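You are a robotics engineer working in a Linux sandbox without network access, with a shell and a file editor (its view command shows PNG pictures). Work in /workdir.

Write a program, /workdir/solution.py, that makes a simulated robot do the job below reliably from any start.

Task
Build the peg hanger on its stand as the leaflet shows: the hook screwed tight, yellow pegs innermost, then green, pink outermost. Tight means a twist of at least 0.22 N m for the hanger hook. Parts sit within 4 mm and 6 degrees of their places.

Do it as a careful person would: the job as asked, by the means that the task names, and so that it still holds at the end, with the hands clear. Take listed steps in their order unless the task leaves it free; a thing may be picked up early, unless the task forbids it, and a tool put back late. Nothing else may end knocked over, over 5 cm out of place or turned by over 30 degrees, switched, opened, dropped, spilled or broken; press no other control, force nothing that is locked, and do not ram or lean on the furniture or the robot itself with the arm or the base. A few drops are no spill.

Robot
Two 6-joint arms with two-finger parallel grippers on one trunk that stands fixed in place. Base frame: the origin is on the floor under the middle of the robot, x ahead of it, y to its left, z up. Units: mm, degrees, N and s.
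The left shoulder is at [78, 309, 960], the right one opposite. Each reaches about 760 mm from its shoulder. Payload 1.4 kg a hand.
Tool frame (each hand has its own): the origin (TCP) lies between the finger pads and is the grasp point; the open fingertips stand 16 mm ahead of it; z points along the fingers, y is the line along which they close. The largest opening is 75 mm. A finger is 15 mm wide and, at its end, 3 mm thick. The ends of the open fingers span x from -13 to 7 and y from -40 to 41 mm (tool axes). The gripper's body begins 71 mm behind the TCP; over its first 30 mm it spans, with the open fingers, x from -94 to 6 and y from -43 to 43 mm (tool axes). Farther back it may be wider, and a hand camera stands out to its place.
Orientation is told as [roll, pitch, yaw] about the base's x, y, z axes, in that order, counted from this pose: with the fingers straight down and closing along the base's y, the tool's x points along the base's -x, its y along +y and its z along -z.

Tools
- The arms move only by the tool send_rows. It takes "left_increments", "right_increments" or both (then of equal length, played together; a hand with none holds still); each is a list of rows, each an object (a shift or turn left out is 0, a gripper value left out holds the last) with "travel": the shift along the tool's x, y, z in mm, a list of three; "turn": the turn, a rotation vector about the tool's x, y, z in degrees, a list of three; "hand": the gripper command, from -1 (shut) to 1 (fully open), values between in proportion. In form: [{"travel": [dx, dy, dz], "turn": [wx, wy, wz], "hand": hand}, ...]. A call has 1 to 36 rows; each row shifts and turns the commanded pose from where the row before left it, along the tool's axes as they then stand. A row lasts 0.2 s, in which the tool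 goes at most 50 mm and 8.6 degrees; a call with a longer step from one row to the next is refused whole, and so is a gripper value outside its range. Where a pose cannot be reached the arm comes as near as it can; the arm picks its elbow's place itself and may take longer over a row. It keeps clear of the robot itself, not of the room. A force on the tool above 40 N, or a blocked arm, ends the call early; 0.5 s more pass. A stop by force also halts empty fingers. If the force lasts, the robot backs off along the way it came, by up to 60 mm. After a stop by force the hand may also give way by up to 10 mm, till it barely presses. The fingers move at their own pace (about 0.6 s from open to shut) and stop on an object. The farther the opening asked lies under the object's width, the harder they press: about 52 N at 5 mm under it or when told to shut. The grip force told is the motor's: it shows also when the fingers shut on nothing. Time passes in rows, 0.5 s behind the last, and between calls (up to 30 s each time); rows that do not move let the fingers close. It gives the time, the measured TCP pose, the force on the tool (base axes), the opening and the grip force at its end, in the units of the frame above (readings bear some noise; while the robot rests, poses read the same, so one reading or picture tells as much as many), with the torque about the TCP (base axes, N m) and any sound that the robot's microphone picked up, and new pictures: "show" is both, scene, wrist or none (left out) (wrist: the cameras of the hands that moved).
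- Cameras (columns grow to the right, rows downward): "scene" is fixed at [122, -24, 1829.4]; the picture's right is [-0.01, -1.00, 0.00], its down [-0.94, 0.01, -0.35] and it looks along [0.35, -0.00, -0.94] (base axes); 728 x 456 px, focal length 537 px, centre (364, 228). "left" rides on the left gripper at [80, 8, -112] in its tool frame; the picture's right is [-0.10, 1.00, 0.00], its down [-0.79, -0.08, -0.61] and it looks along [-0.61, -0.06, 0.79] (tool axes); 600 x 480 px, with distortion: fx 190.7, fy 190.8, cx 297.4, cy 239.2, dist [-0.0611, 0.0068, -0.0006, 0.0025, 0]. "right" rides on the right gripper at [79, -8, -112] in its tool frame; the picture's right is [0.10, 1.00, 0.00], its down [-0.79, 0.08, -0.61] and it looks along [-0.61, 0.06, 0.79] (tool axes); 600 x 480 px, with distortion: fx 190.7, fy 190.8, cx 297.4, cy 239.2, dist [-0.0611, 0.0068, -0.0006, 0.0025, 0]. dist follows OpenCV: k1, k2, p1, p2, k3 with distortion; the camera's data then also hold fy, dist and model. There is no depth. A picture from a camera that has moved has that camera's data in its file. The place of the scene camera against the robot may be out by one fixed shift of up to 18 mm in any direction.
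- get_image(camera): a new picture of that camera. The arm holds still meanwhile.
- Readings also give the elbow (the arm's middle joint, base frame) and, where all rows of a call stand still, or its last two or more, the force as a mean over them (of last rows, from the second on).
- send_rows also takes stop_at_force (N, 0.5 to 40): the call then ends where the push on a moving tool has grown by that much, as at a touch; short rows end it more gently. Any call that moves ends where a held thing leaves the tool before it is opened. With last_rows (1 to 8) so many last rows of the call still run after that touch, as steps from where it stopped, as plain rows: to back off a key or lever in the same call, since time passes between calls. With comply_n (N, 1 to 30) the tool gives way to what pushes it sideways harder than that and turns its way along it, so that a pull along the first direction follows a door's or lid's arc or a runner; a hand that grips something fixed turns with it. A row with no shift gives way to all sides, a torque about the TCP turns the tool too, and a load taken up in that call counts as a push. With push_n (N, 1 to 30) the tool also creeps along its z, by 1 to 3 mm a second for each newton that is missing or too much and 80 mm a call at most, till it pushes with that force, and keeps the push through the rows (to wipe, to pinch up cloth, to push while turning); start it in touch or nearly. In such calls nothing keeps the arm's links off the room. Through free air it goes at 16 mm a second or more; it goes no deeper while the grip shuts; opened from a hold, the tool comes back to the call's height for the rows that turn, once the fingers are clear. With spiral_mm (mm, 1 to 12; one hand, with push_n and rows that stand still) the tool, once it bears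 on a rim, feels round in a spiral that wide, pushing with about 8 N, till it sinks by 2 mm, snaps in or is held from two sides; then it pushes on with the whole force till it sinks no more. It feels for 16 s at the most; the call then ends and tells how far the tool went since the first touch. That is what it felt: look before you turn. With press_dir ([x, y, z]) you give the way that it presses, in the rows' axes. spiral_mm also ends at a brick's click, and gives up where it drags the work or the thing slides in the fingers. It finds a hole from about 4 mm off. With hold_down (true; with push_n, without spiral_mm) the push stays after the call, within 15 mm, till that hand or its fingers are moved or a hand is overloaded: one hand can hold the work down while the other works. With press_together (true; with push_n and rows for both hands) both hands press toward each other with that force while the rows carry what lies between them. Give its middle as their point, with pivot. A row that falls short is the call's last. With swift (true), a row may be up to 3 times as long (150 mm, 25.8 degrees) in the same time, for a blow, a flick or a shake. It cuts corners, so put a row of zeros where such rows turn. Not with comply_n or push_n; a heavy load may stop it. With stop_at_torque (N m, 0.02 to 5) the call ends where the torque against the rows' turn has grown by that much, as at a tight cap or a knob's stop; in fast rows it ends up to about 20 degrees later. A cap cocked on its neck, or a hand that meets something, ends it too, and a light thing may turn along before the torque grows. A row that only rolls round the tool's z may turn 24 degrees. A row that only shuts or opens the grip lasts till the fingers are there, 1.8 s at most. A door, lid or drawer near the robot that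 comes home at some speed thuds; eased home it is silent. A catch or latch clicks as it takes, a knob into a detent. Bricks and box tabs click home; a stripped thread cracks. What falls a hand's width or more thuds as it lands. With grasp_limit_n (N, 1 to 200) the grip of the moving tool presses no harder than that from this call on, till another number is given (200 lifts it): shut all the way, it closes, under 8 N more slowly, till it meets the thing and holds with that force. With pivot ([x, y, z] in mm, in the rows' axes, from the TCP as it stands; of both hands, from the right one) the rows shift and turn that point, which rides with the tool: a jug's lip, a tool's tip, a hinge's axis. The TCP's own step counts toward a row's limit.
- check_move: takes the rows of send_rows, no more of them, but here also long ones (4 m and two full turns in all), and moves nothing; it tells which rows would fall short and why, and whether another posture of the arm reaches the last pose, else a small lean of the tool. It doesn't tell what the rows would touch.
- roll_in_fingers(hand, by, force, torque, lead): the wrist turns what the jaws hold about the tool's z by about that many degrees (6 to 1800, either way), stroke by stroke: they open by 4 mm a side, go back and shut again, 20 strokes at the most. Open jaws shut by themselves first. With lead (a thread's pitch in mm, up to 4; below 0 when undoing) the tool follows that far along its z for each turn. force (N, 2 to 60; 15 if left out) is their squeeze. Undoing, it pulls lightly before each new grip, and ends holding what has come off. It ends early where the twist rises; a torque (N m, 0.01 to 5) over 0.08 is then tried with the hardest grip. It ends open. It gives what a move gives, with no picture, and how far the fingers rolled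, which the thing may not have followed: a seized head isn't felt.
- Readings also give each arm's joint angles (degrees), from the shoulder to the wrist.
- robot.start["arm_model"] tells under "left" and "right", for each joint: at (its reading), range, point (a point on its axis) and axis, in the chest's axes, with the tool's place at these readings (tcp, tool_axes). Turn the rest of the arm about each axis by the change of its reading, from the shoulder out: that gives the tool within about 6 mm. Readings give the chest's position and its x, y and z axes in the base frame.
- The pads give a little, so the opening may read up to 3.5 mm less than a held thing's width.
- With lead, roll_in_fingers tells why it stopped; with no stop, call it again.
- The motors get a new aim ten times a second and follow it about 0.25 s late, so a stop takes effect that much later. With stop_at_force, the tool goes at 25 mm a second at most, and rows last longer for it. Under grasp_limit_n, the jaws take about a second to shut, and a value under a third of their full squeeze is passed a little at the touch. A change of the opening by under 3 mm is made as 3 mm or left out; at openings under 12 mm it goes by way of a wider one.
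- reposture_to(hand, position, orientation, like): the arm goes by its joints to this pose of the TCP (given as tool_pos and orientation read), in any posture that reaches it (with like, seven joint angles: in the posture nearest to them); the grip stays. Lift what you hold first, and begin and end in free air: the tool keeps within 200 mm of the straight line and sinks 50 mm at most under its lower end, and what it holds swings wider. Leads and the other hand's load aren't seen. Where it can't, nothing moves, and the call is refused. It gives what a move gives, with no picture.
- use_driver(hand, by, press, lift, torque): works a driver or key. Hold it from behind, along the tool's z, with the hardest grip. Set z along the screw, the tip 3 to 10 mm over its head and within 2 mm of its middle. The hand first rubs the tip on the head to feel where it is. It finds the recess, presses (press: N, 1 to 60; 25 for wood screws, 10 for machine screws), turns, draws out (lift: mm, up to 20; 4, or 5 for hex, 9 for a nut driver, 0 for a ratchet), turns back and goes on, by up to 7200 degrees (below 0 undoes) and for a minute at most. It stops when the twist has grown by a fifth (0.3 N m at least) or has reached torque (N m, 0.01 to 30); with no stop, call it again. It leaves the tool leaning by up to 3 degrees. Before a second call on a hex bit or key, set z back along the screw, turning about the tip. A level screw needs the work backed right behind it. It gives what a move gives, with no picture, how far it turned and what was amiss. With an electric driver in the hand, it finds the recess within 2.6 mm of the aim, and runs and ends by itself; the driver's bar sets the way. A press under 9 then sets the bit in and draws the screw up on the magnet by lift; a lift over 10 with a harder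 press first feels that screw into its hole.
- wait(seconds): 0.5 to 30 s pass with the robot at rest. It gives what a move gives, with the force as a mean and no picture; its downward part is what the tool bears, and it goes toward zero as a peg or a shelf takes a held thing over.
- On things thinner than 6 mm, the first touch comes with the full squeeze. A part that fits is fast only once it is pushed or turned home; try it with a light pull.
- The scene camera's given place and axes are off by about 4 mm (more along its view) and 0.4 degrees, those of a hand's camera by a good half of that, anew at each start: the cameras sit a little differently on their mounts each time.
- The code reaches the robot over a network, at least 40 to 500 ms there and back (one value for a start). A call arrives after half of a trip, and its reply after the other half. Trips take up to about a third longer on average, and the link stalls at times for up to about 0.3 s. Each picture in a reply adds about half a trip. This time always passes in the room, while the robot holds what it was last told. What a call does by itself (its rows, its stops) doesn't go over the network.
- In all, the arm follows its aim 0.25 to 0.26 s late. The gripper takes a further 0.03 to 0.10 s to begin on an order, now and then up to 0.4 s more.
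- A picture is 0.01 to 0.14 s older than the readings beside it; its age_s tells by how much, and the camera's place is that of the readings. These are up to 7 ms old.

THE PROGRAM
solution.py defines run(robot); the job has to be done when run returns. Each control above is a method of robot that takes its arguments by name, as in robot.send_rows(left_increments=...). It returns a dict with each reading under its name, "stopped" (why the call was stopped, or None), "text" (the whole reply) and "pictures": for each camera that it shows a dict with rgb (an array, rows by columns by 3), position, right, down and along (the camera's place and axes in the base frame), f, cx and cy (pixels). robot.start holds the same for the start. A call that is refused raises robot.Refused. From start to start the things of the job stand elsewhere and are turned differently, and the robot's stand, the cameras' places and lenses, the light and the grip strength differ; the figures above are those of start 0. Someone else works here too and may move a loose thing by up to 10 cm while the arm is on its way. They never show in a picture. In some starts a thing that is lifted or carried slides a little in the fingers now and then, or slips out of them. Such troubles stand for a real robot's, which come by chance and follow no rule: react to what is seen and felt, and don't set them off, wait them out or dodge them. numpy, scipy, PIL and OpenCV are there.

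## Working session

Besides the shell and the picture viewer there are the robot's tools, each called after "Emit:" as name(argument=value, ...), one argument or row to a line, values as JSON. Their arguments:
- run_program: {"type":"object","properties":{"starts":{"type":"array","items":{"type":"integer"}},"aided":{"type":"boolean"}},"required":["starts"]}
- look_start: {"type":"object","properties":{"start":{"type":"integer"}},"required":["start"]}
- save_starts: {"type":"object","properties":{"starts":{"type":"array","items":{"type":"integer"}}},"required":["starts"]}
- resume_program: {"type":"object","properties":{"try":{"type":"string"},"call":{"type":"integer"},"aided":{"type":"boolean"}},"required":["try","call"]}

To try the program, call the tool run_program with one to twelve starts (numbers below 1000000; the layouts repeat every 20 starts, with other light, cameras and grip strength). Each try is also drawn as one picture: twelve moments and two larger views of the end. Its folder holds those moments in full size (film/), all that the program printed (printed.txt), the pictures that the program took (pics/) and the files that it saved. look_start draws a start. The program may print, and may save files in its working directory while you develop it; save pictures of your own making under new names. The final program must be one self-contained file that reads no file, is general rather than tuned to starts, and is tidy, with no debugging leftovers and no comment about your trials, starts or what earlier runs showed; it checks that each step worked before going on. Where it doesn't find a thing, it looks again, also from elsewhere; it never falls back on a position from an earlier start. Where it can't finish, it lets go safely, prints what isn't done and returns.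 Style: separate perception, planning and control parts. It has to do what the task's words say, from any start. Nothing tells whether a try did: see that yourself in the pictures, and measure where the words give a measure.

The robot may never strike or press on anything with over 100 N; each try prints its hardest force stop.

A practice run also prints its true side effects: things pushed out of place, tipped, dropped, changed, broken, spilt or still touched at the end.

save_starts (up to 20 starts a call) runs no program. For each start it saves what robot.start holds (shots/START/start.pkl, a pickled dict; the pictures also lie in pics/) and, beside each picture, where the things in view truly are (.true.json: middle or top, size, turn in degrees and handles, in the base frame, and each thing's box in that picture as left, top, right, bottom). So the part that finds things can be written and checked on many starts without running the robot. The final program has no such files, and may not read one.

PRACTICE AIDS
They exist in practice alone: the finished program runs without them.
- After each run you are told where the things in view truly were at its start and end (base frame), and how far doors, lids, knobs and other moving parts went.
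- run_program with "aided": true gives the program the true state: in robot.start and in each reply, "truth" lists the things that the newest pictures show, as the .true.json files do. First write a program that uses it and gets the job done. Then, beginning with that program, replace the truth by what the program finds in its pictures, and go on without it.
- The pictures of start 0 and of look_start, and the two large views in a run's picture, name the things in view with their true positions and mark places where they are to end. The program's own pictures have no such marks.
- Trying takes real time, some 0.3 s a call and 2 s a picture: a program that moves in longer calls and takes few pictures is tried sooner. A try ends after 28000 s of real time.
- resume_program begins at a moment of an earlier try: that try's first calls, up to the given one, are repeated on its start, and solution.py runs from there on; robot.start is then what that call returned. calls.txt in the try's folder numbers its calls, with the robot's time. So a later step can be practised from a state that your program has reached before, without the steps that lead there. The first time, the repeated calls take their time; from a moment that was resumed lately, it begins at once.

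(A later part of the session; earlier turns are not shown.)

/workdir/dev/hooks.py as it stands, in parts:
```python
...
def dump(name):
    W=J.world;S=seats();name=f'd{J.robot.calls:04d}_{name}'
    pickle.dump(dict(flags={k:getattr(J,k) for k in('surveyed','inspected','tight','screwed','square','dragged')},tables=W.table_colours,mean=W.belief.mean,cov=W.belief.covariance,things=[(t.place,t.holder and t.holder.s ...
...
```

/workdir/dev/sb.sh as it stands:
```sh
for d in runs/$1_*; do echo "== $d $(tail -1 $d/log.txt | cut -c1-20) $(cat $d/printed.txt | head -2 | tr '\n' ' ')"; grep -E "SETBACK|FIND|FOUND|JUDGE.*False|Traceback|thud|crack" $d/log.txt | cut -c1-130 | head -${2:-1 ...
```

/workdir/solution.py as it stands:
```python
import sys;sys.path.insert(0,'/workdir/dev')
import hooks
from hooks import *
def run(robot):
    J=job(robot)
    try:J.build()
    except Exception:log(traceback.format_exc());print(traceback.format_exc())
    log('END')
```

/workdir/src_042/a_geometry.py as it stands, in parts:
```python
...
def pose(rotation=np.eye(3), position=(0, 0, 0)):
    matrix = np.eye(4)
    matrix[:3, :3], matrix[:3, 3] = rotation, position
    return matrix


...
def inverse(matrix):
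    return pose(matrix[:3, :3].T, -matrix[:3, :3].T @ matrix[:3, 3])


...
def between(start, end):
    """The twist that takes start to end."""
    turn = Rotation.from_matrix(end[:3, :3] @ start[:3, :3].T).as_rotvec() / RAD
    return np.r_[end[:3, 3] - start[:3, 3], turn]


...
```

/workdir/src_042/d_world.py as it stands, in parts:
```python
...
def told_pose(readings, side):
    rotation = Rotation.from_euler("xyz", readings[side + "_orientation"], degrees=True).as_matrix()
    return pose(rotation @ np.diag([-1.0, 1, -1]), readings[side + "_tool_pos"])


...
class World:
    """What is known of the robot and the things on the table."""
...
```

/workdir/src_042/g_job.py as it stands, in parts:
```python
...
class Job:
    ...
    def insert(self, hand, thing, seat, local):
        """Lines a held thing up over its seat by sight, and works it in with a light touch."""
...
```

Emit:
run_program(
  starts=[139,140,141,142,143,144,145,146,147,2047,2094,2055],
)

```text
start 139: the program ran to its end; ended at 2229 s after 782 calls; force stops 0; side effects: none; picture: runs/043_start139/film.png
truly, at the start (base frame, mm): hanger hub middle [692.0, 205.0, 765.0], turned -109.0 degrees; hanger arm middle [409.0, 189.0, 761.0], turned -51.0 degrees; hanger arm middle [448.0, 220.0, 761.0], turned -51.0 degrees; hanger arm middle [486.0, 252.0, 761.0], turned -51.0 degrees; hanger arm middle [525.0, 284.0, 761.0], turned -51.0 degrees; hanging peg middle [510.0, -369.0, 797.0], turned -90.0 degrees; hanging peg middle [460.0, -231.0, 797.0], turned -90.0 degrees; hanging peg middle [460.0, -369.0, 797.0], turned -90.0 degrees; hanging peg middle [560.0, -369.0, 797.0], turned -90.0 degrees; hanging peg middle [460.0, -323.0, 797.0], turned -90.0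 degrees; hanging peg middle [510.0, -277.0, 797.0], turned -90.0 degrees; hanging peg middle [560.0, -231.0, 797.0], turned -90.0 degrees; hanging peg middle [510.0, -231.0, 797.0], turned -90.0 degrees; hanging peg middle [560.0, -277.0, 797.0], turned -90.0 degrees; hanging peg middle [560.0, -323.0, 797.0], turned -90.0 degrees; hanging peg middle [460.0, -277.0, 797.0], turned -90.0 degrees
truly, at the end (base frame, mm): hanger hub middle [535.0, 0.0, 850.0], turned -135.0 degrees; hanger arm middle [472.0, -61.0, 848.0], turned -135.0 degrees; hanger arm middle [598.0, 62.0, 848.0], turned 45.0 degrees; hanger arm middle [596.0, -63.0, 848.0], turned -46.0 degrees; hanger arm middle [473.0, 63.0, 848.0], turned 135.0 degrees; hanging peg middle [582.0, -49.0, 830.0], turned -60.0 degrees; hanging peg middle [584.0, 48.0, 830.0], turned -91.0 degrees; hanging peg middle [487.0, 48.0, 830.0], turned -77.0 degrees; hanging peg middle [486.0, -47.0, 830.0], turned -94.0 degrees; hanging peg middle [459.0, 77.0, 830.0], turned -28.0 degrees; hanging peg middle [610.0, -77.0, 830.0], turned -58.0 degrees; hanging peg middle [457.0, -75.0, 830.0], turned -62.0 degrees; hanging peg middle [612.0, 75.0, 830.0], turned -103.0 degrees; hanging peg middle [429.0, -103.0, 830.0], turned -63.0 degrees; hanging peg middle [638.0, -106.0, 830.0], turned -68.0 degrees; hanging peg middle [641.0, 103.0, 830.0], turned -105.0 degrees

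start 140: the program ran to its end; ended at 2151 s after 789 calls; force stops 0; side effects: none; picture: runs/043_start140/film.png
truly, at the start (base frame, mm): hanger hub middle [551.0, 158.0, 765.0], turned -94.0 degrees; hanger arm middle [414.0, 295.0, 761.0], turned -74.0 degrees; hanger arm middle [462.0, 308.0, 761.0], turned -74.0 degrees; hanger arm middle [510.0, 322.0, 761.0], turned -74.0 degrees; hanger arm middle [558.0, 336.0, 761.0], turned -74.0 degrees; hanging peg middle [510.0, -369.0, 797.0], turned -90.0 degrees; hanging peg middle [460.0, -231.0, 797.0], turned -90.0 degrees; hanging peg middle [460.0, -369.0, 797.0], turned -90.0 degrees; hanging peg middle [560.0, -369.0, 797.0], turned -90.0 degrees; hanging peg middle [460.0, -323.0, 797.0], turned -90.0 degrees; hanging peg middle [510.0, -277.0, 797.0], turned -90.0 degrees; hanging peg middle [560.0, -231.0, 797.0], turned -90.0 degrees; hanging peg middle [510.0, -231.0, 797.0], turned -90.0 degrees; hanging peg middle [560.0, -277.0, 797.0], turned -90.0 degrees; hanging peg middle [560.0, -323.0, 797.0], turned -90.0 degrees; hanging peg middle [460.0, -277.0, 797.0], turned -90.0 degrees
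truly, at the end (base frame, mm): hanger hub middle [535.0, 0.0, 850.0], turned -135.0 degrees; hanger arm middle [473.0, -62.0, 848.0], turned -135.0 degrees; hanger arm middle [597.0, 62.0, 848.0], turned 45.0 degrees; hanger arm middle [598.0, -62.0, 848.0], turned -45.0 degrees; hanger arm middle [472.0, 61.0, 848.0], turned 136.0 degrees; hanging peg middle [584.0, -49.0, 830.0], turned -87.0 degrees; hanging peg middle [584.0, 48.0, 830.0], turned -90.0 degrees; hanging peg middle [487.0, 48.0, 830.0], turned -87.0 degrees; hanging peg middle [487.0, -48.0, 830.0], turned -125.0 degrees; hanging peg middle [612.0, -77.0, 830.0], turned -64.0 degrees; hanging peg middle [458.0, 76.0, 830.0], turned -13.0 degrees; hanging peg middle [458.0, -77.0, 830.0], turned -49.0 degrees; hanging peg middle [612.0, 76.0, 830.0], turned -121.0 degrees; hanging peg middle [431.0, -105.0, 830.0], turned -133.0 degrees; hanging peg middle [641.0, -105.0, 830.0], turned -86.0 degrees; hanging peg middle [639.0, 105.0, 830.0], turned -103.0 degrees

start 141: the program ran to its end; ended at 2166 s after 774 calls; force stops 0; side effects: none; picture: runs/043_start141/film.png
truly, at the start (base frame, mm): hanger hub middle [725.0, 240.0, 765.0], turned -89.0 degrees; hanger arm middle [396.0, 242.0, 761.0], turned -86.0 degrees; hanger arm middle [446.0, 246.0, 761.0], turned -86.0 degrees; hanger arm middle [496.0, 250.0, 761.0], turned -86.0 degrees; hanger arm middle [545.0, 254.0, 761.0], turned -86.0 degrees; hanging peg middle [510.0, -369.0, 797.0], turned -90.0 degrees; hanging peg middle [460.0, -231.0, 797.0], turned -90.0 degrees; hanging peg middle [460.0, -369.0, 797.0], turned -90.0 degrees; hanging peg middle [560.0, -369.0, 797.0], turned -90.0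 degrees; hanging peg middle [460.0, -323.0, 797.0], turned -90.0 degrees; hanging peg middle [510.0, -277.0, 797.0], turned -90.0 degrees; hanging peg middle [560.0, -231.0, 797.0], turned -90.0 degrees; hanging peg middle [510.0, -231.0, 797.0], turned -90.0 degrees; hanging peg middle [560.0, -277.0, 797.0], turned -90.0 degrees; hanging peg middle [560.0, -323.0, 797.0], turned -90.0 degrees; hanging peg middle [460.0, -277.0, 797.0], turned -90.0 degrees
truly, at the end (base frame, mm): hanger hub middle [535.0, 0.0, 850.0], turned -134.0 degrees; hanger arm middle [596.0, 63.0, 848.0], turned 46.0 degrees; hanger arm middle [471.0, 61.0, 848.0], turned 137.0 degrees; hanger arm middle [474.0, -63.0, 848.0], turned -134.0 degrees; hanger arm middle [597.0, -61.0, 848.0], turned -45.0 degrees; hanging peg middle [583.0, -47.0, 830.0], turned -91.0 degrees; hanging peg middle [582.0, 49.0, 830.0], turned -94.0 degrees; hanging peg middle [488.0, -48.0, 830.0], turned -88.0 degrees; hanging peg middle [486.0, 47.0, 830.0], turned -56.0 degrees; hanging peg middle [460.0, -77.0, 830.0], turned -88.0 degrees; hanging peg middle [456.0, 74.0, 830.0], turned -55.0 degrees; hanging peg middle [612.0, -76.0, 830.0], turned -73.0 degrees; hanging peg middle [610.0, 78.0, 830.0], turned -104.0 degrees; hanging peg middle [640.0, -104.0, 830.0], turned -77.0 degrees; hanging peg middle [431.0, -106.0, 830.0], turned -123.0 degrees; hanging peg middle [638.0, 106.0, 830.0], turned -105.0 degrees

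start 142: the program ran to its end; ended at 2224 s after 790 calls; force stops 0; side effects: none; picture: runs/043_start142/film.png
truly, at the start (base frame, mm): hanger hub middle [744.0, 202.0, 765.0], turned -117.0 degrees; hanger arm middle [415.0, 226.0, 761.0], turned -90.0 degrees; hanger arm middle [465.0, 226.0, 761.0], turned -90.0 degrees; hanger arm middle [515.0, 226.0, 761.0], turned -90.0 degrees; hanger arm middle [565.0, 226.0, 761.0], turned -90.0 degrees; hanging peg middle [510.0, -369.0, 797.0], turned -90.0 degrees; hanging peg middle [460.0, -231.0, 797.0], turned -90.0 degrees; hanging peg middle [460.0, -369.0, 797.0], turned -90.0 degrees; hanging peg middle [560.0, -369.0, 797.0], turned -90.0 degrees; hanging peg middle [460.0, -323.0, 797.0], turned -90.0 degrees; hanging peg middle [510.0, -277.0, 797.0], turned -90.0 degrees; hanging peg middle [560.0, -231.0, 797.0], turned -90.0 degrees; hanging peg middle [510.0, -231.0, 797.0], turned -90.0 degrees; hanging peg middle [560.0, -277.0, 797.0], turned -90.0 degrees; hanging peg middle [560.0, -323.0, 797.0], turned -90.0 degrees; hanging peg middle [460.0, -277.0, 797.0], turned -90.0 degrees
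truly, at the end (base frame, mm): hanger hub middle [535.0, 0.0, 850.0], turned -136.0 degrees; hanger arm middle [596.0, 63.0, 848.0], turned 47.0 degrees; hanger arm middle [474.0, 63.0, 848.0], turned 134.0 degrees; hanger arm middle [597.0, -63.0, 848.0], turned -45.0 degrees; hanger arm middle [472.0, -62.0, 848.0], turned -136.0 degrees; hanging peg middle [583.0, -49.0, 830.0], turned -90.0 degrees; hanging peg middle [583.0, 49.0, 830.0], turned -88.0 degrees; hanging peg middle [487.0, -48.0, 830.0], turned -73.0 degrees; hanging peg middle [488.0, 48.0, 830.0], turned -58.0 degrees; hanging peg middle [458.0, -75.0, 830.0], turned -90.0 degrees; hanging peg middle [460.0, 78.0, 830.0], turned 13.0 degrees; hanging peg middle [611.0, -77.0, 830.0], turned -105.0 degrees; hanging peg middle [610.0, 78.0, 830.0], turned -118.0 degrees; hanging peg middle [640.0, -106.0, 830.0], turned -137.0 degrees; hanging peg middle [429.0, -103.0, 830.0], turned -152.0 degrees; hanging peg middle [637.0, 106.0, 830.0], turned -91.0 degrees

start 143: the program ran to its end; ended at 2475 s after 833 calls; force stops 0; side effects: none; picture: runs/043_start143/film.png
truly, at the start (base frame, mm): hanger hub middle [666.0, 200.0, 765.0], turned -71.0 degrees; hanger arm middle [395.0, 251.0, 761.0], turned -81.0 degrees; hanger arm middle [444.0, 259.0, 761.0], turned -81.0 degrees; hanger arm middle [494.0, 266.0, 761.0], turned -81.0 degrees; hanger arm middle [543.0, 274.0, 761.0], turned -81.0 degrees; hanging peg middle [510.0, -369.0, 797.0], turned -90.0 degrees; hanging peg middle [460.0, -231.0, 797.0], turned -90.0 degrees; hanging peg middle [460.0, -369.0, 797.0], turned -90.0 degrees; hanging peg middle [560.0, -369.0, 797.0], turned -90.0 degrees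; hanging peg middle [460.0, -323.0, 797.0], turned -90.0 degrees; hanging peg middle [510.0, -277.0, 797.0], turned -90.0 degrees; hanging peg middle [560.0, -231.0, 797.0], turned -90.0 degrees; hanging peg middle [510.0, -231.0, 797.0], turned -90.0 degrees; hanging peg middle [560.0, -277.0, 797.0], turned -90.0 degrees; hanging peg middle [560.0, -323.0, 797.0], turned -90.0 degrees; hanging peg middle [460.0, -277.0, 797.0], turned -90.0 degrees
truly, at the end (base frame, mm): hanger hub middle [535.0, 0.0, 850.0], turned -135.0 degrees; hanger arm middle [473.0, 62.0, 848.0], turned 135.0 degrees; hanger arm middle [598.0, 61.0, 848.0], turned 44.0 degrees; hanger arm middle [598.0, -62.0, 848.0], turned -44.0 degrees; hanger arm middle [473.0, -62.0, 848.0], turned -135.0 degrees; hanging peg middle [486.0, -48.0, 830.0], turned -135.0 degrees; hanging peg middle [583.0, 47.0, 830.0], turned -89.0 degrees; hanging peg middle [487.0, 48.0, 830.0], turned -104.0 degrees; hanging peg middle [584.0, -48.0, 830.0], turned -89.0 degrees; hanging peg middle [612.0, -76.0, 830.0], turned -89.0 degrees; hanging peg middle [459.0, -76.0, 830.0], turned -87.0 degrees; hanging peg middle [460.0, 76.0, 830.0], turned -106.0 degrees; hanging peg middle [613.0, 76.0, 830.0], turned -120.0 degrees; hanging peg middle [432.0, 105.0, 830.0], turned -92.0 degrees; hanging peg middle [641.0, -103.0, 830.0], turned -103.0 degrees; hanging peg middle [641.0, 103.0, 830.0], turned -106.0 degrees

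start 144: the program ran to its end; ended at 2206 s after 763 calls; force stops 0; side effects: none; picture: runs/043_start144/film.png
truly, at the start (base frame, mm): hanger hub middle [689.0, 192.0, 765.0], turned -118.0 degrees; hanger arm middle [410.0, 333.0, 761.0], turned -123.0 degrees; hanger arm middle [452.0, 305.0, 761.0], turned -123.0 degrees; hanger arm middle [494.0, 278.0, 761.0], turned -123.0 degrees; hanger arm middle [535.0, 251.0, 761.0], turned -123.0 degrees; hanging peg middle [510.0, -369.0, 797.0], turned -90.0 degrees; hanging peg middle [460.0, -231.0, 797.0], turned -90.0 degrees; hanging peg middle [460.0, -369.0, 797.0], turned -90.0 degrees; hanging peg middle [560.0, -369.0, 797.0], turned -90.0 degrees; hanging peg middle [460.0, -323.0, 797.0], turned -90.0 degrees; hanging peg middle [510.0, -277.0, 797.0], turned -90.0 degrees; hanging peg middle [560.0, -231.0, 797.0], turned -90.0 degrees; hanging peg middle [510.0, -231.0, 797.0], turned -90.0 degrees; hanging peg middle [560.0, -277.0, 797.0], turned -90.0 degrees; hanging peg middle [560.0, -323.0, 797.0], turned -90.0 degrees; hanging peg middle [460.0, -277.0, 797.0], turned -90.0 degrees
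truly, at the end (base frame, mm): hanger hub middle [535.0, 0.0, 850.0], turned -135.0 degrees; hanger arm middle [596.0, -63.0, 848.0], turned -46.0 degrees; hanger arm middle [597.0, 62.0, 848.0], turned 45.0 degrees; hanger arm middle [472.0, 62.0, 848.0], turned 135.0 degrees; hanger arm middle [472.0, -62.0, 848.0], turned -135.0 degrees; hanging peg middle [487.0, 49.0, 830.0], turned -72.0 degrees; hanging peg middle [584.0, 48.0, 830.0], turned -93.0 degrees; hanging peg middle [486.0, -47.0, 830.0], turned -73.0 degrees; hanging peg middle [582.0, -49.0, 830.0], turned -66.0 degrees; hanging peg middle [457.0, -75.0, 830.0], turned -46.0 degrees; hanging peg middle [610.0, -77.0, 830.0], turned -92.0 degrees; hanging peg middle [458.0, 77.0, 830.0], turned -42.0 degrees; hanging peg middle [612.0, 77.0, 830.0], turned -119.0 degrees; hanging peg middle [429.0, -104.0, 830.0], turned -76.0 degrees; hanging peg middle [637.0, -106.0, 830.0], turned -51.0 degrees; hanging peg middle [641.0, 104.0, 830.0], turned -104.0 degrees

start 145: the program ran to its end; ended at 2028 s after 744 calls; force stops 0; side effects: none; picture: runs/043_start145/film.png
truly, at the start (base frame, mm): hanger hub middle [651.0, 237.0, 765.0], turned -115.0 degrees; hanger arm middle [398.0, 186.0, 761.0], turned -54.0 degrees; hanger arm middle [438.0, 216.0, 761.0], turned -54.0 degrees; hanger arm middle [479.0, 245.0, 761.0], turned -54.0 degrees; hanger arm middle [519.0, 275.0, 761.0], turned -54.0 degrees; hanging peg middle [510.0, -369.0, 797.0], turned -90.0 degrees; hanging peg middle [460.0, -231.0, 797.0], turned -90.0 degrees; hanging peg middle [460.0, -369.0, 797.0], turned -90.0 degrees; hanging peg middle [560.0, -369.0, 797.0], turned -90.0 degrees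; hanging peg middle [460.0, -323.0, 797.0], turned -90.0 degrees; hanging peg middle [510.0, -277.0, 797.0], turned -90.0 degrees; hanging peg middle [560.0, -231.0, 797.0], turned -90.0 degrees; hanging peg middle [510.0, -231.0, 797.0], turned -90.0 degrees; hanging peg middle [560.0, -277.0, 797.0], turned -90.0 degrees; hanging peg middle [560.0, -323.0, 797.0], turned -90.0 degrees; hanging peg middle [460.0, -277.0, 797.0], turned -90.0 degrees
truly, at the end (base frame, mm): hanger hub middle [535.0, 0.0, 850.0], turned -134.0 degrees; hanger arm middle [597.0, 63.0, 848.0], turned 46.0 degrees; hanger arm middle [474.0, -63.0, 848.0], turned -134.0 degrees; hanger arm middle [597.0, -62.0, 848.0], turned -45.0 degrees; hanger arm middle [472.0, 61.0, 848.0], turned 136.0 degrees; hanging peg middle [584.0, -48.0, 830.0], turned -82.0 degrees; hanging peg middle [583.0, 48.0, 830.0], turned -85.0 degrees; hanging peg middle [488.0, -48.0, 830.0], turned -89.0 degrees; hanging peg middle [487.0, 48.0, 830.0], turned -55.0 degrees; hanging peg middle [611.0, -76.0, 830.0], turned 32.0 degrees; hanging peg middle [459.0, -76.0, 830.0], turned -136.0 degrees; hanging peg middle [458.0, 76.0, 830.0], turned -86.0 degrees; hanging peg middle [611.0, 77.0, 830.0], turned -134.0 degrees; hanging peg middle [432.0, -105.0, 830.0], turned -59.0 degrees; hanging peg middle [428.0, 103.0, 830.0], turned -119.0 degrees; hanging peg middle [639.0, 105.0, 830.0], turned -103.0 degrees

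start 146: the program ran to its end; ended at 2225 s after 801 calls; force stops 0; side effects: none; picture: runs/043_start146/film.png
truly, at the start (base frame, mm): hanger hub middle [682.0, 204.0, 765.0], turned -54.0 degrees; hanger arm middle [413.0, 324.0, 761.0], turned -80.0 degrees; hanger arm middle [462.0, 332.0, 761.0], turned -80.0 degrees; hanger arm middle [511.0, 341.0, 761.0], turned -80.0 degrees; hanger arm middle [561.0, 349.0, 761.0], turned -80.0 degrees; hanging peg middle [510.0, -369.0, 797.0], turned -90.0 degrees; hanging peg middle [460.0, -231.0, 797.0], turned -90.0 degrees; hanging peg middle [460.0, -369.0, 797.0], turned -90.0 degrees; hanging peg middle [560.0, -369.0, 797.0], turned -90.0 degrees; hanging peg middle [460.0, -323.0, 797.0], turned -90.0 degrees; hanging peg middle [510.0, -277.0, 797.0], turned -90.0 degrees; hanging peg middle [560.0, -231.0, 797.0], turned -90.0 degrees; hanging peg middle [510.0, -231.0, 797.0], turned -90.0 degrees; hanging peg middle [560.0, -277.0, 797.0], turned -90.0 degrees; hanging peg middle [560.0, -323.0, 797.0], turned -90.0 degrees; hanging peg middle [460.0, -277.0, 797.0], turned -90.0 degrees
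truly, at the end (base frame, mm): hanger hub middle [535.0, 0.0, 850.0], turned -134.0 degrees; hanger arm middle [596.0, 63.0, 848.0], turned 46.0 degrees; hanger arm middle [598.0, -62.0, 848.0], turned -44.0 degrees; hanger arm middle [471.0, 61.0, 848.0], turned 136.0 degrees; hanger arm middle [473.0, -63.0, 848.0], turned -134.0 degrees; hanging peg middle [584.0, -48.0, 830.0], turned -75.0 degrees; hanging peg middle [583.0, 49.0, 830.0], turned -92.0 degrees; hanging peg middle [486.0, 47.0, 830.0], turned -64.0 degrees; hanging peg middle [488.0, -49.0, 830.0], turned -121.0 degrees; hanging peg middle [457.0, 75.0, 830.0], turned -104.0 degrees; hanging peg middle [612.0, -76.0, 830.0], turned -30.0 degrees; hanging peg middle [459.0, -77.0, 830.0], turned -61.0 degrees; hanging peg middle [610.0, 77.0, 830.0], turned -119.0 degrees; hanging peg middle [431.0, -107.0, 830.0], turned -74.0 degrees; hanging peg middle [427.0, 102.0, 830.0], turned -120.0 degrees; hanging peg middle [637.0, 107.0, 830.0], turned -90.0 degrees

start 147: the program ran to its end; ended at 2428 s after 858 calls; force stops 0; side effects: none; picture: runs/043_start147/film.png
truly, at the start (base frame, mm): hanger hub middle [668.0, 192.0, 765.0], turned -52.0 degrees; hanger arm middle [408.0, 336.0, 761.0], turned -118.0 degrees; hanger arm middle [452.0, 312.0, 761.0], turned -118.0 degrees; hanger arm middle [496.0, 288.0, 761.0], turned -118.0 degrees; hanger arm middle [540.0, 265.0, 761.0], turned -118.0 degrees; hanging peg middle [510.0, -369.0, 797.0], turned -90.0 degrees; hanging peg middle [460.0, -231.0, 797.0], turned -90.0 degrees; hanging peg middle [460.0, -369.0, 797.0], turned -90.0 degrees; hanging peg middle [560.0, -369.0, 797.0], turned -90.0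 degrees; hanging peg middle [460.0, -323.0, 797.0], turned -90.0 degrees; hanging peg middle [510.0, -277.0, 797.0], turned -90.0 degrees; hanging peg middle [560.0, -231.0, 797.0], turned -90.0 degrees; hanging peg middle [510.0, -231.0, 797.0], turned -90.0 degrees; hanging peg middle [560.0, -277.0, 797.0], turned -90.0 degrees; hanging peg middle [560.0, -323.0, 797.0], turned -90.0 degrees; hanging peg middle [460.0, -277.0, 797.0], turned -90.0 degrees
truly, at the end (base frame, mm): hanger hub middle [535.0, 0.0, 850.0], turned -135.0 degrees; hanger arm middle [473.0, -62.0, 848.0], turned -135.0 degrees; hanger arm middle [597.0, -62.0, 848.0], turned -45.0 degrees; hanger arm middle [597.0, 62.0, 848.0], turned 45.0 degrees; hanger arm middle [472.0, 62.0, 848.0], turned 136.0 degrees; hanging peg middle [583.0, -48.0, 830.0], turned -72.0 degrees; hanging peg middle [582.0, 48.0, 830.0], turned -92.0 degrees; hanging peg middle [486.0, 48.0, 830.0], turned -75.0 degrees; hanging peg middle [487.0, -48.0, 830.0], turned -123.0 degrees; hanging peg middle [612.0, -76.0, 830.0], turned -59.0 degrees; hanging peg middle [458.0, 76.0, 830.0], turned -42.0 degrees; hanging peg middle [459.0, -77.0, 830.0], turned -60.0 degrees; hanging peg middle [611.0, 76.0, 830.0], turned -119.0 degrees; hanging peg middle [431.0, -105.0, 830.0], turned -75.0 degrees; hanging peg middle [640.0, -104.0, 830.0], turned -104.0 degrees; hanging peg middle [639.0, 105.0, 830.0], turned -103.0 degrees

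start 2047: the program ran to its end; ended at 2476 s after 839 calls; force stops 0; side effects: none; picture: runs/043_start2047/film.png
truly, at the start (base frame, mm): hanger hub middle [668.0, 192.0, 765.0], turned -52.0 degrees; hanger arm middle [408.0, 336.0, 761.0], turned -118.0 degrees; hanger arm middle [452.0, 312.0, 761.0], turned -118.0 degrees; hanger arm middle [496.0, 288.0, 761.0], turned -118.0 degrees; hanger arm middle [540.0, 265.0, 761.0], turned -118.0 degrees; hanging peg middle [510.0, -369.0, 797.0], turned -90.0 degrees; hanging peg middle [460.0, -231.0, 797.0], turned -90.0 degrees; hanging peg middle [460.0, -369.0, 797.0], turned -90.0 degrees; hanging peg middle [560.0, -369.0, 797.0], turned -90.0 degrees; hanging peg middle [460.0, -323.0, 797.0], turned -90.0 degrees; hanging peg middle [510.0, -277.0, 797.0], turned -90.0 degrees; hanging peg middle [560.0, -231.0, 797.0], turned -90.0 degrees; hanging peg middle [510.0, -231.0, 797.0], turned -90.0 degrees; hanging peg middle [560.0, -277.0, 797.0], turned -90.0 degrees; hanging peg middle [560.0, -323.0, 797.0], turned -90.0 degrees; hanging peg middle [460.0, -277.0, 797.0], turned -90.0 degrees
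truly, at the end (base frame, mm): hanger hub middle [535.0, 0.0, 850.0], turned -135.0 degrees; hanger arm middle [598.0, 62.0, 848.0], turned 45.0 degrees; hanger arm middle [472.0, -61.0, 848.0], turned -135.0 degrees; hanger arm middle [594.0, -64.0, 848.0], turned -48.0 degrees; hanger arm middle [473.0, 63.0, 848.0], turned 135.0 degrees; hanging peg middle [581.0, -49.0, 830.0], turned -89.0 degrees; hanging peg middle [584.0, 49.0, 830.0], turned -86.0 degrees; hanging peg middle [486.0, 49.0, 830.0], turned -108.0 degrees; hanging peg middle [487.0, -47.0, 830.0], turned -94.0 degrees; hanging peg middle [458.0, 77.0, 830.0], turned -87.0 degrees; hanging peg middle [458.0, -75.0, 830.0], turned -76.0 degrees; hanging peg middle [608.0, -79.0, 830.0], turned -139.0 degrees; hanging peg middle [612.0, 77.0, 830.0], turned -120.0 degrees; hanging peg middle [429.0, 105.0, 830.0], turned -106.0 degrees; hanging peg middle [635.0, -109.0, 830.0], turned -98.0 degrees; hanging peg middle [640.0, 105.0, 830.0], turned -99.0 degrees

start 2094: the program ran to its end; ended at 1998 s after 753 calls; force stops 0; side effects: none; picture: runs/043_start2094/film.png
truly, at the start (base frame, mm): hanger hub middle [695.0, 260.0, 765.0], turned -82.0 degrees; hanger arm middle [384.0, 160.0, 761.0], turned -67.0 degrees; hanger arm middle [430.0, 180.0, 761.0], turned -67.0 degrees; hanger arm middle [477.0, 199.0, 761.0], turned -67.0 degrees; hanger arm middle [523.0, 218.0, 761.0], turned -67.0 degrees; hanging peg middle [510.0, -369.0, 797.0], turned -90.0 degrees; hanging peg middle [460.0, -231.0, 797.0], turned -90.0 degrees; hanging peg middle [460.0, -369.0, 797.0], turned -90.0 degrees; hanging peg middle [560.0, -369.0, 797.0], turned -90.0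 degrees; hanging peg middle [460.0, -323.0, 797.0], turned -90.0 degrees; hanging peg middle [510.0, -277.0, 797.0], turned -90.0 degrees; hanging peg middle [560.0, -231.0, 797.0], turned -90.0 degrees; hanging peg middle [510.0, -231.0, 797.0], turned -90.0 degrees; hanging peg middle [560.0, -277.0, 797.0], turned -90.0 degrees; hanging peg middle [560.0, -323.0, 797.0], turned -90.0 degrees; hanging peg middle [460.0, -277.0, 797.0], turned -90.0 degrees
truly, at the end (base frame, mm): hanger hub middle [535.0, 0.0, 850.0], turned -135.0 degrees; hanger arm middle [473.0, -62.0, 848.0], turned -135.0 degrees; hanger arm middle [597.0, 62.0, 848.0], turned 45.0 degrees; hanger arm middle [597.0, -62.0, 848.0], turned -46.0 degrees; hanger arm middle [472.0, 62.0, 848.0], turned 136.0 degrees; hanging peg middle [583.0, -48.0, 830.0], turned -92.0 degrees; hanging peg middle [583.0, 48.0, 830.0], turned -110.0 degrees; hanging peg middle [486.0, 48.0, 830.0], turned -72.0 degrees; hanging peg middle [487.0, -47.0, 830.0], turned -93.0 degrees; hanging peg middle [458.0, 76.0, 830.0], turned -90.0 degrees; hanging peg middle [610.0, -76.0, 830.0], turned -41.0 degrees; hanging peg middle [459.0, -76.0, 830.0], turned -91.0 degrees; hanging peg middle [612.0, 76.0, 830.0], turned -104.0 degrees; hanging peg middle [430.0, -104.0, 830.0], turned -77.0 degrees; hanging peg middle [429.0, 104.0, 830.0], turned -104.0 degrees; hanging peg middle [640.0, 105.0, 830.0], turned -89.0 degrees

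start 2055: the program ran to its end; ended at 2142 s after 764 calls; force stops 0; side effects: none; picture: runs/043_start2055/film.png
truly, at the start (base frame, mm): hanger hub middle [660.0, 101.0, 765.0], turned -94.0 degrees; hanger arm middle [416.0, 307.0, 761.0], turned -103.0 degrees; hanger arm middle [465.0, 295.0, 761.0], turned -103.0 degrees; hanger arm middle [514.0, 284.0, 761.0], turned -103.0 degrees; hanger arm middle [562.0, 273.0, 761.0], turned -103.0 degrees; hanging peg middle [510.0, -369.0, 797.0], turned -90.0 degrees; hanging peg middle [460.0, -231.0, 797.0], turned -90.0 degrees; hanging peg middle [460.0, -369.0, 797.0], turned -90.0 degrees; hanging peg middle [560.0, -369.0, 797.0], turned -90.0 degrees; hanging peg middle [460.0, -323.0, 797.0], turned -90.0 degrees; hanging peg middle [510.0, -277.0, 797.0], turned -90.0 degrees; hanging peg middle [560.0, -231.0, 797.0], turned -90.0 degrees; hanging peg middle [510.0, -231.0, 797.0], turned -90.0 degrees; hanging peg middle [560.0, -277.0, 797.0], turned -90.0 degrees; hanging peg middle [560.0, -323.0, 797.0], turned -90.0 degrees; hanging peg middle [460.0, -277.0, 797.0], turned -90.0 degrees
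truly, at the end (base frame, mm): hanger hub middle [535.0, 0.0, 850.0], turned -135.0 degrees; hanger arm middle [473.0, -62.0, 848.0], turned -135.0 degrees; hanger arm middle [597.0, 63.0, 848.0], turned 45.0 degrees; hanger arm middle [597.0, -62.0, 848.0], turned -45.0 degrees; hanger arm middle [472.0, 62.0, 848.0], turned 135.0 degrees; hanging peg middle [582.0, -48.0, 830.0], turned -74.0 degrees; hanging peg middle [584.0, 49.0, 830.0], turned -89.0 degrees; hanging peg middle [486.0, 48.0, 830.0], turned -73.0 degrees; hanging peg middle [486.0, -48.0, 830.0], turned -124.0 degrees; hanging peg middle [458.0, 76.0, 830.0], turned -92.0 degrees; hanging peg middle [610.0, -76.0, 830.0], turned -120.0 degrees; hanging peg middle [459.0, -76.0, 830.0], turned -75.0 degrees; hanging peg middle [611.0, 77.0, 830.0], turned -100.0 degrees; hanging peg middle [431.0, -104.0, 830.0], turned -137.0 degrees; hanging peg middle [638.0, -105.0, 830.0], turned -93.0 degrees; hanging peg middle [640.0, 106.0, 830.0], turned -90.0 degrees
```

```bash
cd /workdir; cp solution_042.py solution.py; bash dev/sb.sh 043; for d in runs/043_*; do echo $d $(grep " pull " $d/log.txt | awk '{print $3}' | tr '\n' ' ') "| free:" $(grep " stroke " $d/log.txt | sed 's/.*stroke \([-0-9.]*\) \[[^,]*, [^,]*, \([^]]*\)\].*/\2/' | tr '\n' ' '); done
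```

```text
== runs/043_start139 [2228] END 
== runs/043_start140 [2151] END 
== runs/043_start141 [2166] END 
== runs/043_start142 [2224] END 
[465] SETBACK stopped in row 10 (right hand): the held thing left the tool; the commanded pose is now the measured one
[469] FIND ['blue arm']
[478] FOUND blue arm [ 343.57 -129.63  759.16] [-0.12  0.02  0.99] -82.16 
== runs/043_start143 [2475] END 
== runs/043_start144 [2206] END 
== runs/043_start145 [2028] END 
[251] SETBACK the arm fell short
[253] SETBACK it found no way there; nothing moved Traceback (most recent call last):
[255] SETBACK it found no way there; nothing moved Traceback (most recent call last):
[272] FIND ['blue arm']
[277] FOUND blue arm [419.06 455.49 756.66] [-0.12  0.01  0.99] 21.54 
[285] SETBACK the blue arm has moved
== runs/043_start146 [2225] END 
== runs/043_start147 [2428] END 
== runs/043_start2047 [2475] END 
== runs/043_start2055 [2142] END 
== runs/043_start2094 [1998] END 
runs/043_start139 0.25 0.32 0.37 0.48 0.53 | free: 0.08 0.06 0.1 0.11 0.08 0.11 0.07 0.08 0.09 0.07 0.07 0.1 0.08 0.07 0.11 0.11 0.07 0.09 0.1 0.07 0.1 0.04 0.08 0.1 0.53
runs/043_start140 0.28 0.41 0.46 0.55 | free: 0.11 0.05 0.07 0.04 0.09 0.08 0.07 0.08 0.11 0.07 0.07 0.1 0.07 0.04 0.09 0.08 0.09 0.06 0.03 0.11 0.04 0.07 0.07 0.08 0.55
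runs/043_start141 0.20 0.25 0.30 0.33 0.34 0.12 0.37 0.64 | free: 0.11 0.08 0.07 0.08 0.13 0.09 0.05 0.06 0.06 0.08 0.03 0.08 0.05 0.12 0.07 0.06 0.13 0.04 0.06 0.11 0.07 0.11 0.09 0.34 0.64
runs/043_start142 0.38 0.52 | free: 0.13 0.09 0.09 0.11 0.07 0.09 0.06 0.07 0.09 0.07 0.07 0.09 0.12 0.08 0.06 0.07 0.08 0.09 0.09 0.11 0.03 0.05 0.13 0.06 0.52
runs/043_start143 0.11 0.21 0.21 0.28 0.34 0.42 0.47 0.48 0.58 | free: 0.08 0.05 0.08 0.09 0.05 0.08 0.08 0.11 0.1 0.12 0.08 0.09 0.1 0.09 0.1 0.07 0.12 0.1 0.1 0.09 0.03 0.11 0.05 0.1 0.58
runs/043_start144 0.33 0.44 0.51 | free: 0.1 0.08 0.07 0.07 0.07 0.03 0.03 0.08 0.06 0.11 0.08 0.06 0.06 0.07 0.06 0.06 0.04 0.1 0.09 0.05 0.13 0.07 0.08 0.07 0.51
runs/043_start145 0.36 0.53 | free: 0.09 0.08 0.08 0.06 0.12 0.05 0.07 0.08 0.08 0.09 0.12 0.1 0.08 0.1 0.09 0.1 0.13 0.1 0.11 0.08 0.09 0.08 0.11 0.23 0.53
runs/043_start146 0.32 0.56 0.70 | free: 0.08 0.09 0.08 0.05 0.06 0.1 0.09 0.07 0.05 0.06 0.08 0.11 0.06 0.07 0.11 0.06 0.06 0.09 0.06 0.11 0.11 0.11 0.09 0.26 0.7
runs/043_start147 0.02 0.04 0.08 0.05 0.04 0.07 0.05 0.05 -0.01 0.06 0.02 0.06 0.07 0.06 0.06 0.04 0.06 0.10 0.11 0.05 0.05 0.06 0.11 0.09 0.08 0.10 0.09 0.05 0.08 0.03 0.09 0.09 0.08 0.08 0.10 -0.01 0.06 0.01 0.05 0.08 0.01 0.03 0.07 0.11 0.02 0.06 0.05 0.07 0.04 0.05 0.03 0.00 0.06 0.04 0.10 0.04 0.02 0.14 0.07 0.05 0.06 0.10 0.04 0.03 0.04 0.07 0.06 0.06 0.05 0.05 0.08 0.10 0.06 0.05 0.09 0.07 0.04 0.11 0.09 0.05 0.10 0.02 0.01 0.07 0.36 0.51 | free: 0.07 0.04 0.07 0.06 0.06 0.05 0.11 0.06 0.03 0.07 0.06 0.05 0.07 0.03 0.07 0.07 0.09 0.04 0.06 0.11 0.06 0.05 0.05 0.07 0.51
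runs/043_start2047 -0.01 0.09 0.04 0.11 0.04 0.09 0.09 0.08 0.06 0.03 0.05 0.06 0.09 0.01 0.05 0.07 0.07 0.03 0.07 0.06 0.08 0.03 0.10 0.06 0.04 0.02 0.01 0.05 0.04 0.04 0.02 0.07 0.08 0.07 0.06 0.04 0.00 0.08 0.06 0.05 0.10 -0.01 0.39 0.65 | free: 0.05 0.09 0.07 0.08 0.07 0.01 0.1 0.11 0.08 0.12 0.02 0.04 0.09 0.09 0.08 0.07 0.08 0.05 0.07 0.05 0.07 -0.01 0.06 0.12 0.65
runs/043_start2055 0.30 0.41 0.44 0.57 | free: 0.06 0.07 0.08 0.1 0.09 0.09 0.1 0.09 0.08 0.1 0.07 0.1 0.1 0.08 0.11 0.06 0.09 0.08 0.06 0.06 0.08 0.08 0.1 0.13 0.57
runs/043_start2094 0.27 0.50 0.50 | free: 0.07 0.07 0.09 0.05 0.1 0.13 0.05 0.08 0.06 0.04 0.06 0.04 0.08 0.05 0.08 0.08 0.09 0.12 0.11 0.09 0.05 0.1 0.09 0.09 0.5
```

```bash
cd /workdir; grep -n -m1 "SETBACK" runs/043_start145/log.txt; awk 'NR>=118 && NR<=200' runs/043_start145/log.txt | cut -c1-250 | grep -v "^  File\|^    [a-z^~]" | head -70
```

```text
157:[251] SETBACK the arm fell short
[180] pick [ -3.73   7.73 -37.02  -0.15  -0.23  -0.12] [ 0.23 -0.07  0.01 -0.    0.02 -0.02]
[185]   miss left [-0.11 -0.1   0.34 -0.09 -0.21  0.09] [ 0.22 -0.16  1.5 ] [  5.66  50.09  76.68  58.66 113.28 112.61]
   see #32 | arm 0.91/0.9/365 0.9 X2 | arm 0.85/0.8/359 0.7 X5 | arm 0.96/0.5/213 0.2 X3
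[185] pick [-1.4  -0.3  -5.56 -0.04 -0.12  0.04] [ 0.53 -0.08  0.03  0.01 -0.01 -0.02]
[188]   miss left [ 0.25 -0.06  1.76  0.04 -0.37  0.06] [ 0.16 -0.18  1.48] [  5.68  50.63  76.92  58.   113.32 112.64]
[191]   miss left [-0.65 -0.76  0.76 -0.23 -0.17 -0.02] [ 0.23 -0.19  1.88] [  5.68  50.63  76.92  58.   113.32 112.64]
   see #33 | arm 0.90/0.9/370 0.2 X1 | arm 0.85/0.8/358 0.5 X6 | arm 0.97/0.4/190 0.4 X4
[191] pick [-1.54 -1.09  0.34 -0.24 -0.24  0.  ] [ 0.6  -0.05  0.04  0.03 -0.04 -0.01]
[193] shut 27.20 29.80
   see #34 | arm 0.94/0.8/349 3.2 X7
[196] grip [-1.3   0.88  1.16 -0.67 -2.65 -0.4 ]
[206]   miss left [-2.38  0.1   0.76  0.04 -0.23 -0.14] [ 0.07 -0.33  1.2 ] [ 30.12  44.75  56.45  59.61  77.31 -34.29]
   see #35 | stand 0.96/0.6/100 2.1 X4 | hub 0.82/0.5/60 0.9 X2 | arm - | arm 0.91/0.8/348 0.5 X1
[210]   miss left [ 0.61 -1.58  3.28 -0.53 -0.74 -0.26] [-1.07 -0.25  1.43] [ 30.36  45.    58.07  57.95  77.86 -34.13]
[212]   miss left [ 0.31  0.52  0.98 -0.29 -0.53  0.  ] [-0.77 -0.8   2.5 ] [ 30.36  45.    58.07  57.95  77.86 -34.13]
   see #36 | stand 0.92/0.6/102 1.1 X3 | hub 0.77/0.5/61 1.0 X2 | arm - | arm 0.91/0.8/348 0.3 X1
[212] hover [ 1.19  0.67 26.55] [-0.32  0.38  0.38]
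   see #37 | stand 0.91/0.6/98 0.6 X1 | hub 0.91/0.5/52 2.5 X8 | arm - | arm 0.91/0.8/348 0.2 X1
[216] sink 0 [ 1.9  -0.23 10.77] [-0.55  1.46 -0.05] [-0.8  -0.74 -0.25  0.76 -0.78  0.19]
   see #38 | stand 0.94/0.5/89 1.5 X2 | hub 0.73/0.6/60 0.5 X3 | arm - | arm 0.91/0.8/349 0.3 X1
[220] sink 0 [ 1.42 -0.29  1.08] [0.63 1.21 0.23] [-1.42 -0.21 -1.91 -0.02 -1.59  0.2 ]
   see #39 | stand 0.86/0.5/70 0.8 X1 | hub 0.81/0.7/72 0.7 X5 | arm 0.91/0.9/336 5.1 X8 | arm -
[227] PLACED blue arm [-3.12  2.8  -6.27 -3.99 -3.83  0.27]
[227] JUDGE blue arm [-0.73  1.12  2.22] 1.72 True
[227] DUMP d0096_put_the_arms_into_the_hub_3 call 96 real 158 cpu 20
[227] PLAN blue arm left -5.13 29.80 [399.89 188.69 776.48] [400.   -40.   759.77] False [ 0.15  0.15 -0.98]
[234]   miss left [-1.45  0.11 -0.43 -0.02 -0.11 -0.08] [-0.01 -0.07  0.39] [ 14.72  13.22 127.46  19.21  77.56 -38.28]
   see #40 | stand 0.95/0.6/63 1.3 X1 | arm 0.90/1.0/245 0.2 X0 | arm 0.84/0.7/199 0.9 X1 | arm -
[234] pick [  3.74  -5.26 -39.54   0.04  -0.14  -0.08] [-0.14  0.05 -0.01 -0.    0.02  0.02]
[238]   miss left [-0.71 -0.22 -0.56 -0.16 -0.04 -0.2 ] [-0.68 -0.01  0.15] [ 15.59  19.62 128.98  11.07  77.79 -37.39]
   see #41 | stand 0.91/0.5/54 0.7 X0 | arm 0.88/1.0/256 0.8 X2 | arm 0.87/0.6/192 0.3 X5 | arm -
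[238] pick [ 0.02 -0.64 -5.45 -0.09 -0.   -0.3 ] [-0.07  0.06 -0.    0.04  0.05  0.02]
[242]   miss left [-1.15  0.19  0.02 -0.1   0.11 -0.13] [-0.88 -0.09 -0.07] [ 15.63  20.52 129.23   9.93  77.83 -37.36]
   see #42 | stand 0.94/0.5/53 0.3 X0 | arm 0.87/1.0/246 0.4 X0 | arm 0.88/0.6/186 0.5 X1 | arm -
[242] pick [-0.45  0.44 -0.26  0.07  0.12 -0.14] [-0.13  0.05 -0.    0.04  0.07  0.03]
[244] shut 28.70 29.80
   see #43 | stand 0.88/0.3/26 0.7 X0 | arm 0.81/0.9/219 0.2 X0
[247] grip [ 0.82 -0.13  0.07 -0.38 -0.04  0.2 ]
[251] TEXT left ["left hand out of reach, approached as far as the arm can: row 11 (row 11: the arm would meet the robot's body; short by 10.0 mm and 6.0 degrees)"]
[251] SETBACK the arm fell short
[251] DUMP d0107_put_the_arms_into_the_hub_4 call 107 real 172 cpu 23
[251] PLAN blue arm left -5.25 29.70 [248.36 220.79 844.45] [400.     0.   759.77] False [ 0.15  0.15 -0.98]
[253] TEXT left ["left hand out of reach, approached as far as the arm can: row 1 (row 1: the arm would meet the robot's body; short by 14.0 mm and 7.0 degrees)"]
[253] SETBACK it found no way there; nothing moved Traceback (most recent call last):
                                                                                    ~~~~~~~~~~^^^^^^^^^^^^^^^^^^^^^^
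              ~~~~~~~~~~~~~~~~~~~~~~~^^^^^^^^^^^^^^^^^^^^^^^^^^^^^^^^^^^^^^^^^^^^^^^^^^^^^^^^^^^^^^
                                      orientation=self.reply[self.side + "_orientation"],
                                      ^^^^^^^^^^^^^^^^^^^^^^^^^^^^^^^^^^^^^^^^^^^^^^^^^^^
                                      like=self.reply[self.side + "_joint angles"]))
                                      ^^^^^^^^^^^^^^^^^^^^^^^^^^^^^^^^^^^^^^^^^^^^^
```

```bash
cd /workdir; sed -n 160,225p runs/043_start145/log.txt | cut -c1-230 | grep -v "^ *[~^]\|^ *orientation\|^ *like" | head -50; sed -n 105,122p runs/043_start145/calls.txt; grep -h "TEXT.*out of reach" runs/0[234]*/log.txt | cut -c1-200 | head -20; grep -n "class Linkage" -A95 src/a_geometry.py
```

```text
[253] TEXT left ["left hand out of reach, approached as far as the arm can: row 1 (row 1: the arm would meet the robot's body; short by 14.0 mm and 7.0 degrees)"]
[253] SETBACK it found no way there; nothing moved Traceback (most recent call last):
  File "/workdir/src/g_job.py", line 104, in attempt
    work()
  File "/workdir/src/g_job.py", line 68, in <lambda>
    return Step(name, lambda: locked or all(map(self.world.filled, seats)), lambda: self.mount(things, seats, spare),
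  File "/workdir/src/g_job.py", line 147, in mount
    self.place(carry)
  File "/workdir/src/g_job.py", line 508, in place
    self.set_down(hand, thing, carry.goal.pose)
  File "/workdir/src/g_job.py", line 542, in set_down
    self.go(hand, shifted(tool, 0.7 * way_out(0, tool)))
  File "/workdir/src/g_job.py", line 422, in go
    self.travel(hand, hand.limb.joints_for(tool), opening)
  File "/workdir/src/g_job.py", line 428, in travel
    hand.sweep(waypoints, opening)
  File "/workdir/src/f_control.py", line 94, in sweep
    self.send(quick + self.trembling(slow, 7), opening)
  File "/workdir/src/f_control.py", line 73, in send
    self.take(self.robot.send_rows(**{self.side + "_increments": rows[first:first + 36]}, **options))
  File "/workdir/src/f_control.py", line 46, in take
    self.anchor()
  File "/workdir/src/f_control.py", line 52, in anchor
    self.take(self.robot.reposture_to(hand=self.side, position=self.reply[self.side + "_tool_pos"],
Refused: it found no way there; nothing moved

[253] DUMP d0109_put_the_arms_into_the_hub_5 call 109 real 174 cpu 24
[253] PLAN blue arm left -5.36 29.70 [248.26 220.88 844.45] [440.   -80.   759.77] False [ 0.15 -0.15 -0.98]
[255] TEXT left ["left hand out of reach, approached as far as the arm can: row 1 (row 1: the arm would meet the robot's body; short by 22.0 mm and 0.0 degrees)"]
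[255] SETBACK it found no way there; nothing moved Traceback (most recent call last):
  File "/workdir/src/g_job.py", line 104, in attempt
    work()
  File "/workdir/src/g_job.py", line 68, in <lambda>
    return Step(name, lambda: locked or all(map(self.world.filled, seats)), lambda: self.mount(things, seats, spare),
  File "/workdir/src/g_job.py", line 147, in mount
    self.place(carry)
  File "/workdir/src/g_job.py", line 508, in place
    self.set_down(hand, thing, carry.goal.pose)
  File "/workdir/src/g_job.py", line 542, in set_down
    self.go(hand, shifted(tool, 0.7 * way_out(0, tool)))
  File "/workdir/src/g_job.py", line 422, in go
105 246.9 s get_image
106 250.6 s send_rows
107 251.4 s reposture_to
108 253.2 s send_rows
109 255.2 s send_rows
110 261.6 s send_rows
111 267.0 s send_rows
112 269.0 s send_rows
113 272.1 s send_rows
114 277.1 s send_rows
115 277.2 s get_image
116 285.1 s send_rows
117 285.2 s get_image
118 287.2 s send_rows
119 288.9 s send_rows
120 292.6 s send_rows
121 292.7 s get_image
122 296.9 s send_rows
[251] TEXT left ["left hand out of reach, approached as far as the arm can: row 11 (row 11: the arm would meet the robot's body; short by 10.0 mm and 6.0 degrees)"]
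[253] TEXT left ["left hand out of reach, approached as far as the arm can: row 1 (row 1: the arm would meet the robot's body; short by 14.0 mm and 7.0 degrees)"]
[255] TEXT left ["left hand out of reach, approached as far as the arm can: row 1 (row 1: the arm would meet the robot's body; short by 22.0 mm and 0.0 degrees)"]
252:class Linkage:
253-    """Kinematics of one arm: a swivel, three parallel hinges and a two-axis wrist."""
254-    JOINTS = [0, 1, 3, 4, 5, 6]
255-    SQUARE = np.array([0.0, 0, 90, 0, 90, 0])
256-    STRAIGHT_ELBOW = 28.0
257-
258-    def __init__(self, model, chest):
259-        self.limits = np.array(model["range"], float)[self.JOINTS]
260-        self.limits[2, 0] = self.STRAIGHT_ELBOW
261-        self.zero = np.array(model["at"])[self.JOINTS]
262-        self.points = np.array(model["point"])[self.JOINTS] + chest
263-        self.axes = unit(np.array(model["axis"])[self.JOINTS])
264-        self.tool = pose(nearest_rotation(np.array(model["tool_axes"]).T), np.array(model["tcp"]) + chest)
265-        tool, self.points, axes = self.chain(self.SQUARE)
266-        self.zero, self.axes, self.tool = self.SQUARE, axes.round(), pose(tool[:3, :3].round(), tool[:3, 3])
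267-        self.points[:, 1] = self.tool[1, 3] = self.points[:, 1].mean()
268-        self.points[4, 2] = self.points[5, 2] = self.points[3, 2]
269-        self.points[2, 0] = self.points[1, 0]
270-        self.base = self.points[0]
271-        self.signs = (self.axes * [-Z, Y, Y, Y, Z, -X]).sum(1)
272-
273-    def chain(self, joints):
274-        """The tool's pose, and a point on and the direction of each joint's axis."""
275-        motion, points, axes = np.eye(4), [], []
276-        for point, axis, turn in zip(self.points, self.axes, rot(self.axes * (joints - self.zero)[:, None])):
277-            points.append(apply(motion, point))
278-            axes.append(motion[:3, :3] @ axis)
279-            motion = motion @ pose(turn, point - turn @ point)
280-        return motion @ self.tool, np.array(points), np.array(axes)
281-
282-    def forward(self, joints):
283-        return self.chain(joints)[0]
284-
285-    def jacobian(self, joints):
286-        tool, points, axes = self.chain(joints)
287-        return np.vstack([np.cross(axes, tool[:3, 3] - points).T * RAD, axes.T])
288-
289-    def backward(self, tools):
290-        """Joint angles for one pose or many; beyond reach, the elbow's angle runs on below straight."""
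291-        base, shoulder, elbow, hinge, wrist, _ = self.points
292-        rotation = tools[..., :3, :3] @ self.tool[:3, :3].T
293-        centre = tools[..., :3, 3] + rotation @ (wrist - self.tool[:3, 3]) - base
294-        swivel = np.arctan2(centre[..., 1], centre[..., 0])
295-        cos, sin = np.cos(swivel)[..., None], np.sin(swivel)[..., None]
296-        radial = cos * rotation[..., 0, :] + sin * rotation[..., 1, :]
297-        sideways = cos * rotation[..., 1, :] - sin * rotation[..., 0, :]
298-        pitch = np.arctan2(-rotation[..., 2, 0], radial[..., 0])
299-        link = wrist[0] - hinge[0]
300-        out = norm(centre[..., :2]) - link * np.cos(pitch) - (shoulder - base)[0]
301-        up = centre[..., 2] + link * np.sin(pitch) - (shoulder - base)[2]
302-        upper, fore = norm(elbow - shoulder), norm(hinge - elbow)
303-        cosine = (out ** 2 + up ** 2 - upper ** 2 - fore ** 2) / (2 * upper * fore)
304-        bend = np.arccos(np.clip(cosine, -1, 1))
305-        raised = np.arctan2(out, up) - np.arctan2(fore * np.sin(bend), upper + fore * np.cos(bend))
306-        folded = bend + np.arcsin((hinge - elbow)[2] / fore) - np.maximum(cosine - 1, 0)
307-        angles = np.stack([-swivel, raised, folded, (pitch - raised - folded + 1.5 * np.pi) % (2 * np.pi) - np.pi,
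308-                           np.arccos(np.clip(-sideways[..., 0], -1, 1)),
309-                           np.arctan2(sideways[..., 2], sideways[..., 1])], -1) / RAD
310-        return self.SQUARE + self.signs * (angles - self.SQUARE)
311-
312-    def within(self, joints, margin):
313-        return np.clip(joints, self.limits[:, 0] + margin, self.limits[:, 1] - margin)
314-
315-    def room(self, joints):
316-        """Degrees left to the nearest joint limit."""
317-        return np.minimum(joints - self.limits[:, 0], self.limits[:, 1] - joints).min(-1)
```

```bash
cd /workdir; cat > solution.py <<'E'
import sys;sys.path.insert(0,'/workdir/dev')
from lib import *
import re
def run(robot):
    W=World(robot.start);L=W.limbs['left'];start=told_pose(robot.start,'left');out=[]
    for y,z,heading,tilt in itertools.product((0,100,200,309,420),(790,850,910,970,1030),(-60,0),(0,25)):
        rows=[];aim=start;P=[]
        for x in range(380,90,-10):
            T=at(x,y,z,heading)@pose(rot((180-tilt)*Y));s=between(np.eye(4),inverse(aim)@T);aim=T;P.append(T)
            rows.append(dict(travel=s[:3].tolist(),turn=s[3:].tolist()))
        try:t=robot.check_move(left_increments=rows)['text']
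        except robot.Refused as e:t='REFUSED '+str(e)
        out.append((y,z,heading,tilt,t,P))
    pickle.dump(out,open('probe.pkl','wb'))
E
```

```text
(no output)
```

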